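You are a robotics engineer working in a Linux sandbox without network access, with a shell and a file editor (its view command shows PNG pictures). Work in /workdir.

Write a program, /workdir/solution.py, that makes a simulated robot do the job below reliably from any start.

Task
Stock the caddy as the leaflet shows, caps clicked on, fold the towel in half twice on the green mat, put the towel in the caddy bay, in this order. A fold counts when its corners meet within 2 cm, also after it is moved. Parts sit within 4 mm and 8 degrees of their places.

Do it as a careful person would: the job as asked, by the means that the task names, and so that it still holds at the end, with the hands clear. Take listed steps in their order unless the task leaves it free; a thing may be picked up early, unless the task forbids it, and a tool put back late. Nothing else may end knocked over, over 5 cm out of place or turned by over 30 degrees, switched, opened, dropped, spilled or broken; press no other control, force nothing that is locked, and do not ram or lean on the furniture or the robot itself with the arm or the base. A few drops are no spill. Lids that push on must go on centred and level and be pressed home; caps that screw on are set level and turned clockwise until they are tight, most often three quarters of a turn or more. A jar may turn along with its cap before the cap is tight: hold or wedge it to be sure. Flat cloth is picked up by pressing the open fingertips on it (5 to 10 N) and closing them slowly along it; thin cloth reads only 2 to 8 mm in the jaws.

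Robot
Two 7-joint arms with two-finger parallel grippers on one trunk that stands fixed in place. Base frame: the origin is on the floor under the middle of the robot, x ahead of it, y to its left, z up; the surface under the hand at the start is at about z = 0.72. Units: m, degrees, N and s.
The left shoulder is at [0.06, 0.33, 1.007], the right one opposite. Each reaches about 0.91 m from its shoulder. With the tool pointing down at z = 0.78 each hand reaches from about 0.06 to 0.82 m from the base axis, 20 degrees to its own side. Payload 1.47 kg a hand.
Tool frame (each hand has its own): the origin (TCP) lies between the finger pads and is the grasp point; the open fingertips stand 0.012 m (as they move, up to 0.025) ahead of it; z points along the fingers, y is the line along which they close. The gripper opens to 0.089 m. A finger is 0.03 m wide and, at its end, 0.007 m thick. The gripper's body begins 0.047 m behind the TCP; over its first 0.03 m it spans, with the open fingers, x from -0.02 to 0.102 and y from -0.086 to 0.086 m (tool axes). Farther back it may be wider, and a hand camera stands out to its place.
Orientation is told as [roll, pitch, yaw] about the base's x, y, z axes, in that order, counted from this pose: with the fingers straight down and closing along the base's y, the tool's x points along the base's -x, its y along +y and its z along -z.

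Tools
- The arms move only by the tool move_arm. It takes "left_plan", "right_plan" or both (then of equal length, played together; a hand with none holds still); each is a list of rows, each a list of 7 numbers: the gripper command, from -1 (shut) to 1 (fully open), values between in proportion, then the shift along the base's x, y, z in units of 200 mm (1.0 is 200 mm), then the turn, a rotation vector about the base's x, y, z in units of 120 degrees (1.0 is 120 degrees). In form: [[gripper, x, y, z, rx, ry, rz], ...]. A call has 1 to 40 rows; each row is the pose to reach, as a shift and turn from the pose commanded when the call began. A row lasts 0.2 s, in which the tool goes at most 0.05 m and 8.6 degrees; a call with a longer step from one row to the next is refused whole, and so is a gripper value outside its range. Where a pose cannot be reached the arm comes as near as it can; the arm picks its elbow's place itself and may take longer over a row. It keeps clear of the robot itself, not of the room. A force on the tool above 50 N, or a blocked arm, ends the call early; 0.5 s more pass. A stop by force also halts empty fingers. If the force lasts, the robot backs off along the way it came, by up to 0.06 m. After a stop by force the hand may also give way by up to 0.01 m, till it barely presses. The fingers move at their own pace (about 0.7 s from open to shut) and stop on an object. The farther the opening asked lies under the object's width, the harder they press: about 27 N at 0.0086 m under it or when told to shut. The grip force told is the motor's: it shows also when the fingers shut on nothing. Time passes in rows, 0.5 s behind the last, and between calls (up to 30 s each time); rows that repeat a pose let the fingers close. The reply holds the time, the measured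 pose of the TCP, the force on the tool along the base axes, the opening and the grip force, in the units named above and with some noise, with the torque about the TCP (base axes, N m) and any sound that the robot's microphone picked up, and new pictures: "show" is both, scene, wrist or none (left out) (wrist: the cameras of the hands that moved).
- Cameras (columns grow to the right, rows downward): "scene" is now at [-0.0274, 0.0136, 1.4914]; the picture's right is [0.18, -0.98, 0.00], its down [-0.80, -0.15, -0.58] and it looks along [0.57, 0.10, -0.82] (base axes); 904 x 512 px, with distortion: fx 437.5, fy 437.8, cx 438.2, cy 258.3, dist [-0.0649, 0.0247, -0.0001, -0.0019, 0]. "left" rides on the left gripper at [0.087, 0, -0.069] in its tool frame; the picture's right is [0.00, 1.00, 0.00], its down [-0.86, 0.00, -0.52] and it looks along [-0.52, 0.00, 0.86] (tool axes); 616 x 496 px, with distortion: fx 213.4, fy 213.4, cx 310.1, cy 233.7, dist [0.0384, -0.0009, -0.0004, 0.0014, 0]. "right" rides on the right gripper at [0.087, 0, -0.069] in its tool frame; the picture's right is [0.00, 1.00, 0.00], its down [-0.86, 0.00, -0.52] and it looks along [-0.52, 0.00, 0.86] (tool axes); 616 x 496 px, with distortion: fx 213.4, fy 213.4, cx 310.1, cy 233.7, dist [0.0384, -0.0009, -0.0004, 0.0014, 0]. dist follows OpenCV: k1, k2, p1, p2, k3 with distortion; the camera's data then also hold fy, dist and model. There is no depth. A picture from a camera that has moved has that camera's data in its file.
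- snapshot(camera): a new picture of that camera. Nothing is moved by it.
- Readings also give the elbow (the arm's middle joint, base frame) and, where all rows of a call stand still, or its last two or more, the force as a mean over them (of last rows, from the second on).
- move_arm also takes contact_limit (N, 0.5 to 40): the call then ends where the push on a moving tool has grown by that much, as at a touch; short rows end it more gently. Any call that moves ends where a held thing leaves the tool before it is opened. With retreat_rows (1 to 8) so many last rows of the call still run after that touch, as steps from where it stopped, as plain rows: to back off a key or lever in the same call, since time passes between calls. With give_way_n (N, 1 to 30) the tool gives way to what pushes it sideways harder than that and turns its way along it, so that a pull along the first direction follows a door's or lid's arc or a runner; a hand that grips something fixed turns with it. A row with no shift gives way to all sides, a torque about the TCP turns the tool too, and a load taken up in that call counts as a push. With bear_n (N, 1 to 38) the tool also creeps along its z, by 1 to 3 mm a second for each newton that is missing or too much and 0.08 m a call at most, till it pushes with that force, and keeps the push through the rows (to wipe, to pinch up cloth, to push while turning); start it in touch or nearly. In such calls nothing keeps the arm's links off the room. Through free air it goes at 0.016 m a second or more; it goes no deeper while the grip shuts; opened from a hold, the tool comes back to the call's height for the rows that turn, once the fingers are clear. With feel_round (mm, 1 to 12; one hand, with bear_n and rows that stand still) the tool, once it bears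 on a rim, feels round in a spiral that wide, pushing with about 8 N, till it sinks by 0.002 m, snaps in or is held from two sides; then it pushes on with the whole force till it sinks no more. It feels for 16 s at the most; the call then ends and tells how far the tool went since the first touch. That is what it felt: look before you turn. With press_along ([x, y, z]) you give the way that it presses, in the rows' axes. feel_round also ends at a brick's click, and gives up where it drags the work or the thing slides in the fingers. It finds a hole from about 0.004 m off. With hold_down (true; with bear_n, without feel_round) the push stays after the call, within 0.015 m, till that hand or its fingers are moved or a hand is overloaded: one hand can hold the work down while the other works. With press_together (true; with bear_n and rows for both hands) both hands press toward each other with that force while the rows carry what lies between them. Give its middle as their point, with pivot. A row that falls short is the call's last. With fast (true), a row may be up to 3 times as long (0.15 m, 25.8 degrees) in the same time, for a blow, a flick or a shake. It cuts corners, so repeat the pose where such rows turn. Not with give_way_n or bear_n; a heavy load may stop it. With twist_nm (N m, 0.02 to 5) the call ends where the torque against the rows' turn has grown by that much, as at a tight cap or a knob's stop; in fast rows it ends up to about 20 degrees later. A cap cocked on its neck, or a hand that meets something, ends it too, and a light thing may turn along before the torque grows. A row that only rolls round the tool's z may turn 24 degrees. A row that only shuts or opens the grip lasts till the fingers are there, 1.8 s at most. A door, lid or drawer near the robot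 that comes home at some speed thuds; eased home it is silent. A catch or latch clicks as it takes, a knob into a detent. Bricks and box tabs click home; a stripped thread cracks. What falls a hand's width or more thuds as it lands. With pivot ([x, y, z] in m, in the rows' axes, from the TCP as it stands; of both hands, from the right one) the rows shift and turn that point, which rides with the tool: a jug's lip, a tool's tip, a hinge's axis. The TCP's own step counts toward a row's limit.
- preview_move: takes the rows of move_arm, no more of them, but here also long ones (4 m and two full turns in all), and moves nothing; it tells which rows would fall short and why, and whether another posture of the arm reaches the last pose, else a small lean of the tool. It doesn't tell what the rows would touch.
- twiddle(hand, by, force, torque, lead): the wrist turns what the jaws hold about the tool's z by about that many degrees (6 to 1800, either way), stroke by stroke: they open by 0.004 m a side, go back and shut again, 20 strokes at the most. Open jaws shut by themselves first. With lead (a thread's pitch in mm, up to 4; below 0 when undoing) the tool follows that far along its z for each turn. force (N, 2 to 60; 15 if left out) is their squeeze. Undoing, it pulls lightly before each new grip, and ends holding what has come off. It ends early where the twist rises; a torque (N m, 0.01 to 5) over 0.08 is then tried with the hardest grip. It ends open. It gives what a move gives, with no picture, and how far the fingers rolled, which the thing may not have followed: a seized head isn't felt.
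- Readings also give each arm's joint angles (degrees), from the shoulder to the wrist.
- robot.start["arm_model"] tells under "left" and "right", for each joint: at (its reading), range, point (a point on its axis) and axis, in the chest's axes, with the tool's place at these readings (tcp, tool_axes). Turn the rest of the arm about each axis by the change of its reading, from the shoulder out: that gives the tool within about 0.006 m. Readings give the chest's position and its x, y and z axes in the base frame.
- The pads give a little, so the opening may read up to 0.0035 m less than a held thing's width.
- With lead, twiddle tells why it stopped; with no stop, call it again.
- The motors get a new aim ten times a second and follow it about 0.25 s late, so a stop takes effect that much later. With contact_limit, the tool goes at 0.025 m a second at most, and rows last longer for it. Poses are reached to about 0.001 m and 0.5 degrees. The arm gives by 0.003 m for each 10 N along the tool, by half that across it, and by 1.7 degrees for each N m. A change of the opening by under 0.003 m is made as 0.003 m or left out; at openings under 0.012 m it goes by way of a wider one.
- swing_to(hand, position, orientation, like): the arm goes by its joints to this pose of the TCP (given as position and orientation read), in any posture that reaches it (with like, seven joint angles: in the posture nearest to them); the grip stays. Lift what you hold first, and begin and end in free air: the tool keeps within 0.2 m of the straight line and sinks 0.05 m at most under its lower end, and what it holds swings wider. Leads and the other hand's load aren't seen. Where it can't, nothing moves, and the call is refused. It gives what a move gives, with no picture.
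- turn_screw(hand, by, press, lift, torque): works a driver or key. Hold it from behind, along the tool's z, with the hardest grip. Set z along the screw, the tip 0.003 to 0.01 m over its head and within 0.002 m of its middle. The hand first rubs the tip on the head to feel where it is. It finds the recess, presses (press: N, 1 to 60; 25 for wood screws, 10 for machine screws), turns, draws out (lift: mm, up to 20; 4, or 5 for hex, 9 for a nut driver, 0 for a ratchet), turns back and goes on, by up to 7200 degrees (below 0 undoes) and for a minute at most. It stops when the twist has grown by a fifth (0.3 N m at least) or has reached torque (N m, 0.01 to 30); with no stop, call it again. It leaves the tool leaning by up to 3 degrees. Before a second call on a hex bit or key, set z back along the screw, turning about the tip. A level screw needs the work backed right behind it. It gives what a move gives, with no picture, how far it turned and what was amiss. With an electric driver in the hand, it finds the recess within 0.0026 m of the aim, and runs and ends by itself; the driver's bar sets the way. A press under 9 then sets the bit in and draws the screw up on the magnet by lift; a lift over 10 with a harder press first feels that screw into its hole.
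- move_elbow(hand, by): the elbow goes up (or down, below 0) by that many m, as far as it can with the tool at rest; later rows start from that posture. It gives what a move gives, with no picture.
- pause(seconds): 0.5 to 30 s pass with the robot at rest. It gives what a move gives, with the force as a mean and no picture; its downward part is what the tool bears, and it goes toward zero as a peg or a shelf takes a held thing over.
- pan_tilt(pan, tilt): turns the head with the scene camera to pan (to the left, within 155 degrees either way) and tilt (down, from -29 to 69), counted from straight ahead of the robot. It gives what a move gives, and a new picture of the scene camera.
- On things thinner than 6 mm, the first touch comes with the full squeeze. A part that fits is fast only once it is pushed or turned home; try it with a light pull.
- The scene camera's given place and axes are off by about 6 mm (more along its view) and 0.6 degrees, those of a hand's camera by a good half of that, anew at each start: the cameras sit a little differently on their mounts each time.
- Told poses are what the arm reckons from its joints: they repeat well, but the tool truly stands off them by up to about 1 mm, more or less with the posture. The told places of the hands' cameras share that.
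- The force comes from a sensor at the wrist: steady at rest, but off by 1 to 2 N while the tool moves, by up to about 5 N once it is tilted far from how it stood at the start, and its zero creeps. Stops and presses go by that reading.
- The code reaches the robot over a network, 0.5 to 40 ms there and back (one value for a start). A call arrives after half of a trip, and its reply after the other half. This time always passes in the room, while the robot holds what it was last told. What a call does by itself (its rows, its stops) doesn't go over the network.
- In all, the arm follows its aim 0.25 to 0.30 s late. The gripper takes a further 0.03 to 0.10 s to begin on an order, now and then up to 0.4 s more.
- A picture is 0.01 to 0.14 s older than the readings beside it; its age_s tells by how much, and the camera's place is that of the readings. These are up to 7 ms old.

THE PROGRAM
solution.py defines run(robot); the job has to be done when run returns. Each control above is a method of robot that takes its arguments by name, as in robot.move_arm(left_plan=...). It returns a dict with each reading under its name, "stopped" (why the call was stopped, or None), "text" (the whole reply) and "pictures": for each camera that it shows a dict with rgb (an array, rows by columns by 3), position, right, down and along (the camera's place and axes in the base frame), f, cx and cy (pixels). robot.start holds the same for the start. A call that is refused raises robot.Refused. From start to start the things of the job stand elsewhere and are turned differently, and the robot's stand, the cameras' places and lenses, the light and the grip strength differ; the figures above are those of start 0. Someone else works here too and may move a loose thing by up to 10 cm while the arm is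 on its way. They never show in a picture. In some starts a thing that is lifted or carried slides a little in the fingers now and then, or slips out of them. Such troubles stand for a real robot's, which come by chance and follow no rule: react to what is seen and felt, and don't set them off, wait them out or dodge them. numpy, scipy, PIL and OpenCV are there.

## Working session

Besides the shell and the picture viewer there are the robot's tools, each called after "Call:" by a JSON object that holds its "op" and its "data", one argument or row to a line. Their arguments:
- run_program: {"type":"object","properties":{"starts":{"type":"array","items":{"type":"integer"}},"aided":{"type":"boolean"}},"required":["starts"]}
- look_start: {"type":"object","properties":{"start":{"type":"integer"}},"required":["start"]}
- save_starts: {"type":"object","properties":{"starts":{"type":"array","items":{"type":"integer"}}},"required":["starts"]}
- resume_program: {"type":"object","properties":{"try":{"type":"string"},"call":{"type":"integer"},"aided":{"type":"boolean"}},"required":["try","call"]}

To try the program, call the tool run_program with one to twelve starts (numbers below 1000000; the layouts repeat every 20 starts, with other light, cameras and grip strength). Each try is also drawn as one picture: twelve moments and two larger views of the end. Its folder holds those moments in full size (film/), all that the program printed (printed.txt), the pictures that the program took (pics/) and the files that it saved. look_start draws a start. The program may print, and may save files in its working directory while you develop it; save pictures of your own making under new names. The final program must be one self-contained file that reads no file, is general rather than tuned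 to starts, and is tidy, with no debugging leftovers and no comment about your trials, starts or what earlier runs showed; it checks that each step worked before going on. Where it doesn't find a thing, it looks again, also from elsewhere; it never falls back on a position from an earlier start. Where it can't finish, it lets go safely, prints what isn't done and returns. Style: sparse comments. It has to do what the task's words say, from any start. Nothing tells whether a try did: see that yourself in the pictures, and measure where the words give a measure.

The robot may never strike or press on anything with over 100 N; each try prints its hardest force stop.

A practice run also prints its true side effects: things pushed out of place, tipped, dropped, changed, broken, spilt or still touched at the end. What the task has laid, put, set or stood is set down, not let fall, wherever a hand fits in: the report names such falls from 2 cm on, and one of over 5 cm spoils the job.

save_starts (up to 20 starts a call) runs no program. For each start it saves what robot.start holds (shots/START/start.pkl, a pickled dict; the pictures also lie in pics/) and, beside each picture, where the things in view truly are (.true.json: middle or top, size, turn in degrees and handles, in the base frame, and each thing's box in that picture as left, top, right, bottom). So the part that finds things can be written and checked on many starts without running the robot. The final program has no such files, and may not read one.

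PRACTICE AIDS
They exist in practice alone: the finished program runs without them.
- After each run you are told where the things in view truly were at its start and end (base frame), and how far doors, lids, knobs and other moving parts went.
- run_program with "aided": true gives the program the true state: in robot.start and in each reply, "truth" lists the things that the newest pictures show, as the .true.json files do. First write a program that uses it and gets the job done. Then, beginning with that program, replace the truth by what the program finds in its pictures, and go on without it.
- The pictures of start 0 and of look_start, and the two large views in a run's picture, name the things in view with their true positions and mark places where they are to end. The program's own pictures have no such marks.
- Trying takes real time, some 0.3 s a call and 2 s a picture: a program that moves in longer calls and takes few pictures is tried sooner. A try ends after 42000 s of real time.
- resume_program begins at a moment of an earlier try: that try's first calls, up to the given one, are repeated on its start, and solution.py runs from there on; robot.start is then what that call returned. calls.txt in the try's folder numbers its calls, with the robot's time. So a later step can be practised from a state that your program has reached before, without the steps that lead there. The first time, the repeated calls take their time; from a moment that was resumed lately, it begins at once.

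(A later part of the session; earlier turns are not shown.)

```bash
cd /workdir; cat src/35_grips.py; sed -n 1,60p src/20_caddy.py; grep -n "def in_sight" -A14 src/*.py | head -30; cat dev/t_bay2.py | head -40
```

```text
# ---------------------------------------------------------------- choosing grips

SPINS = np.arange(-345, 15, 15)
# Heights over a part's foot at which the fingers may end, best first.
GRIPS = {'can': (0.09, 0.102), 'pot': (0.04, 0.052), 'blue bottle': (0.042, 0.056), 'green bottle': (0.042, 0.056),
         'remover': (0.037, 0.042), 'swab tube': (0.042, 0.058), 'brush': (0.038, 0.058), 'lid': (0.003,),
         'red cap': (0.005, 0.013), 'blue cap': (0.005, 0.013), 'green cap': (0.005, 0.013)}


def finger_reach(gap):
    return math.sqrt(0.05 ** 2 - ((gap - 0.02) / 2) ** 2) - 0.0245


def tool_axes(rot):
    return rot.as_matrix() @ TOOL_AT_REST


def hand_points(gap):
    """Points on the surface of a hand, in tool axes: (fingers, everything else)."""
    tip = finger_reach(gap)
    fingers = [(x, side * (gap / 2 + thick), tip - back) for side in (-1, 1) for x in np.linspace(-0.015, 0.015, 5)
               for back, thick in ((0, 0), (0, 0.007), (0.01, 0.013), (0.02, 0.013), (0.032, 0.013), (0.045, 0.013))]
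    elbow = [np.interp(gap, (0, 0.026, 0.05, 0.066, 0.089), values) for values in
             ((0.052, 0.063, 0.074, 0.08, 0.088), (-0.04, -0.047, -0.053, -0.06, -0.071))]
    link = [*np.linspace((gap / 2 + 0.013, tip - 0.03), elbow, 7), *np.linspace(elbow, (0.051, -0.1), 4)[1:]]
    rest = [(x, side * y, z) for y, z in link for side in (-1, 1) for x in (-0.007, 0.007)]
    rest += [(x, y, -0.047) for x in np.linspace(-0.022, 0.022, 5) for y in np.linspace(-0.051, 0.051, 9)]
    rest += [(side * np.interp(-z, (0.047, 0.11), (0.022, 0.036)), y, z) for side in (-1, 1)
             for y in np.linspace(-0.051, 0.051, 7) for z in np.arange(-0.062, -0.16, -0.015)]
    rest += [(*(0.045 * toward(a)), z) for a in range(0, 360, 30) for z in np.arange(-0.17, -0.27, -0.02)]
    rest += [(x, y, z) for x, z in ((0.05, -0.085), (0.065, -0.08), (0.078, -0.074), (0.09, -0.068), (0.1, -0.068),
                                    (0.111, -0.075), (0.111, -0.09), (0.1, -0.105)) for y in (-0.017, 0, 0.017)]
    return np.array(fingers), np.array(rest)


def room_for(points, bodies, caddy):
    """Least distance of each set of points from the bodies, the caddy and the leaflet that stands behind it."""
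    uv = caddy.local(points[..., :2])
    outside = np.linalg.norm(np.maximum(np.abs(uv) - CADDY_HALF, 0), axis=-1)
    inside = np.clip((BAY_HALF - np.abs(uv - BAY)).min(-1), 0, np.maximum(points[..., 2] - CADDY_FLOOR, 0) * 5)
    room = np.hypot(outside + inside, np.maximum(points[..., 2] - CADDY_TOP, 0) * 2)
    room = np.minimum(room, np.minimum(caddy.xy[0] + 0.2 - points[..., 0], (points[..., 2] - TABLE) * 5))
    middle = points.reshape(-1, 3).mean(0)
    for body in bodies:
        if np.linalg.norm(body.foot[:2] - middle[:2]) < 0.33:
            room = np.minimum(room, body_distance(points, body))
    return room.min(-1)


def spins_on(body):
    """The hand's turns about a part's axis that are worth trying; on a lying part the fingers stay about level."""
    if abs(body.axis[2]) > 0.9:
        return SPINS
    return (heading(body.axis) + np.add.outer([0, 180], [0, -10, 10, -19, 19]).ravel()) % 360 - 360


class Grip:
    """How a part is held: at a pitch to the fingers, which end at a height over its foot and reach depth past its axis."""

    def __init__(self, name, pitch, low, depth=0.012):
        c, s = toward(pitch)
        self.name, self.pitch, self.width = name, pitch, 2 * SHAPES[name].radius
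        self.axis = np.array([s, 0, -c])
        height = low + 0.015 * abs(s) + depth * abs(c)
        if abs(pitch) > 60:
            height = SHAPES[name].height - height if abs(pitch) > 100 else SHAPES[name].height * 0.45
        self.foot = np.array([0, 0, finger_reach(self.width) - depth]) - height * self.axis

    def body(self, pos, rot):
        return Body(self.name, pos + tool_axes(rot) @ self.foot, tool_axes(rot) @ self.axis)

    def points(self):
        """Points on the held part, in tool axes."""
        shape, across = SHAPES[self.name], np.array([[0, 1, 0], np.cross(self.axis, [0, 1, 0])])
        return np.array([self.foot + z * self.axis + shape.radius * toward(angle) @ across
                         for z in np.linspace(0, shape.height, 7) for angle in range(0, 360, 30)])

    def pose(self, body, spin, rise=0.0):
        """The hand's pose on a body, turned by spin about its axis."""
        tip = unit(np.cross(UP, body.axis + [1e-9, 0, 0])) * math.acos(np.clip(body.axis[2], -1, 1))
        rot = Rot.from_rotvec(tip) * attitude(spin, self.pitch)
        return body.foot - tool_axes(rot) @ self.foot + rise * UP, rot

    def rooms(self, body, play, bodies, caddy):
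        """The hand's clearance at each spin, with the fingers open by play a side."""
        fingers, rest = hand_points(self.width + 2 * play)
        poses = [(pos, tool_axes(rot)) for pos, rot in (self.pose(body, spin) for spin in spins_on(body))]
        rooms = np.zeros(len(poses))
        usable = [k for k, (_, axes) in enumerate(poses) if axes[2, 2] < -0.45]
        if usable and body_distance(rest, Body(self.name, self.foot, self.axis)).min() > 0.004:
            points = np.array([poses[k][0] + np.vstack([fingers, rest]) @ poses[k][1].T for k in usable])
            rooms[usable] = room_for(points, bodies, caddy)
        return rooms

# ---------------------------------------------------------------- the caddy

# Caddy axes: u toward the row of large holes, v toward the bay. Holes as (u, v, radius), after the leaflet.
HOLES = {
    'can': (0.072, -0.0693, 0.0277), 'pot': (0.072, -0.1395, 0.0267),
    'blue bottle': (0.0, -0.0693, 0.0207), 'green bottle': (0.0, -0.1395, 0.0207),
    'swab tube': (-0.0701, -0.0571, 0.0155), 'brush': (-0.0701, -0.1032, 0.0135), 'remover': (-0.0701, -0.1493, 0.0155),
}
CADDY_HALF = np.array([0.116, 0.175])
CADDY_TOP = TABLE + 0.036
CADDY_FLOOR = TABLE + 0.005
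PLATE = np.array([0.0, -0.104])
BAY = np.array([0.0, 0.070])
BAY_HALF = np.array([0.111, 0.1])


class Caddy:
    def __init__(self, x, y, yaw):
        self.xy, self.yaw = np.array([x, y], float), float(yaw)

    def world(self, uv):
        return self.xy + np.asarray(uv, float) @ turn2(self.yaw).T

    def local(self, xy):
        return (np.asarray(xy, float) - self.xy) @ turn2(self.yaw)

    def hole(self, name):
        return self.world(HOLES[name][:2])

    def ground(self, xy):
        """The height of what a thing at these places rests on."""
        uv = self.local(xy)
        sunk = (np.abs(uv - BAY) < BAY_HALF).all(-1)
        around = np.where(xy[..., 1] > self.xy[1] + 0.21, MAT, TABLE)
        return np.where((np.abs(uv) > CADDY_HALF).any(-1), around, np.where(sunk, CADDY_FLOOR, CADDY_TOP))


def lifted(xy, z):
    return np.concatenate([xy, np.broadcast_to(z, xy.shape[:-1])[..., None]], -1)


def level_grid(centre, half, cell, z):
    xs, ys = (np.arange(c - h, c + h + cell / 2, cell) for c, h in zip(centre, np.broadcast_to(half, 2)))
    return lifted(np.stack(np.meshgrid(xs, ys, indexing='ij'), -1), z)


def log_grey(view, blur=0.7):
    return np.log(cv2.GaussianBlur(view.rgb.astype(np.float32).mean(2), (0, 0), blur) + 6)


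def spot_caddy(view, centre, half, yaws):
    """Match the pattern of holes in a picture; returns the caddy and the match (up to 1)."""
    cell = 0.002
    grid = level_grid(centre, np.add(half, 0.14), cell, CADDY_TOP)
    image = view.sample(log_grey(view), grid, 5.5)
    patch = level_grid((0, 0), 0.14, cell, 0)[..., :2]
    best = (-1.0, None)
    for yaw in yaws:
        uv = patch @ turn2(yaw) + PLATE
src/20_caddy.py:101:def in_sight(view, pixels):
src/20_caddy.py-102-    """Whether pixels lie in the picture and, for a hand camera, clear of the hand."""
src/20_caddy.py-103-    height, width = view.rgb.shape[:2]
src/20_caddy.py-104-    x, y = ((pixels - view.centre) / view.f).transpose(-1, *range(pixels.ndim - 1))
src/20_caddy.py-105-    inside = (pixels[..., 0] > 2) & (pixels[..., 0] < width - 3) & (pixels[..., 1] > 2) & (pixels[..., 1] < height - 3)
src/20_caddy.py-106-    if view.gap is None:
src/20_caddy.py-107-        return inside
src/20_caddy.py-108-    inner = (view.gap / 2 - 0.003) / 0.132
src/20_caddy.py-109-    between = (np.abs(x) < inner) & (y < 0.78)
src/20_caddy.py-110-    beside = y < 0.08 + 0.5 * (np.abs(x) - inner - 0.2).clip(0, 1)
src/20_caddy.py-111-    return inside & (between | beside)
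src/20_caddy.py-112-
src/20_caddy.py-113-
src/20_caddy.py-114-def fit_caddy(views, caddy, names, calibrate=False):
src/20_caddy.py-115-    """Refine the caddy's pose on hole rims, and with calibrate the camera's mounting error too.
exec(open('/workdir/dev/t_bay.py').read().split("def ev(")[0])
SET={k:setup(k) for k in range(20)}
def pair3(middle,height,line,span,form):
    return {h:over(middle+s*toward(line)*span/2,height,line+f[0],f[1],f[2]) for (h,s),f in zip(SIDES.items(),form)}
def skel(h,pos,rot):
    j=A.chain[h].posture(pos,rot,0,bent=10)
    if j is None: return None,999
    p=A.chain[h].forward(np.radians(j))[2]; pts=[p[0],p[3],p[4],p[6],pos+rot.apply(UP)*0.15]
    return np.vstack([np.linspace(a,b,10) for a,b in zip(pts,pts[1:])]),abs(j[6])
def ev(form,k,shift,span=0.102,arms=False):
    caddy,bodies=SET[k]
    across=(caddy.yaw+90)%180; way=toward(across-90)
    out=[1,1,1,1,0,0]
    for s,hh,gap in ((0.03,0.015,0.03),(0.03,0.07,0.03),(-0.03,0.075,0),(-0.075,0.125,0),(-0.1,0.165,0)):
        st=pair3(caddy.world(BAY)+s*way+shift*toward(across),hh,across,span,form); cl={}; sk={}
        for h in HANDS:
            pos,rot=H.pose(h,*st[h]); full=cl[h]=pos+np.vstack(hand_points(gap))@tool_axes(rot).T
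            out[1]=min(out[1],*(body_distance(full,b).min() for b in bodies))
            uv=caddy.local(full[:,:2]); outside=np.linalg.norm(np.maximum(np.abs(uv)-CADDY_HALF,0),axis=-1); inside=(BAY_HALF-np.abs(uv-BAY)).min(-1)
            out[2]=min(out[2],np.where(full[:,2]<CADDY_TOP,inside,np.hypot(outside+np.maximum(inside,0),full[:,2]-CADDY_TOP)).min())
            if arms:
                sk[h],j7=skel(h,pos,rot); out[4]=max(out[4],j7/1000); out[5]=max(out[5],math.degrees(np.linalg.norm(split(rot)[0]))/1000)
                if sk[h] is not None: out[1]=min(out[1],*(body_distance(sk[h][:31],b).min()-0.06 for b in bodies))
        out[0]=min(out[0],cKDTree(cl['left']).query(cl['right'])[0].min())
        if arms and all(v is not None for v in sk.values()): out[3]=min(out[3],cKDTree(sk['left']).query(sk['right'])[0].min())
    return np.array(out)*1000
if __name__=='__main__':
  for ks in ((0,6,14),(9,)):
   for tl in (0,-180):
    for tr in (0,-180):
     def F(x): return ((tl,x[0],x[1]),(tr,x[2],x[3]))
     def f(x):
        e=np.min([ev(F(x),k,x[4]/1000) for k in ks],0)[:3]
        return -(np.minimum(e-[8,0,-8],[16,22,14]).min()+0.1*np.minimum(e,[25,20,10]).sum())+0.05*np.abs(x[:4]).sum()
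     r=optimize.differential_evolution(f,[(-55,55),(-30,30),(-55,55),(-30,30),(-18,18)],maxiter=22,popsize=7,seed=1,polish=False)
     print(ks,tl,tr,r.x.round(),[ev(F(r.x),k,r.x[4]/1000,arms=True).round().astype(int).tolist() for k in ks])
```

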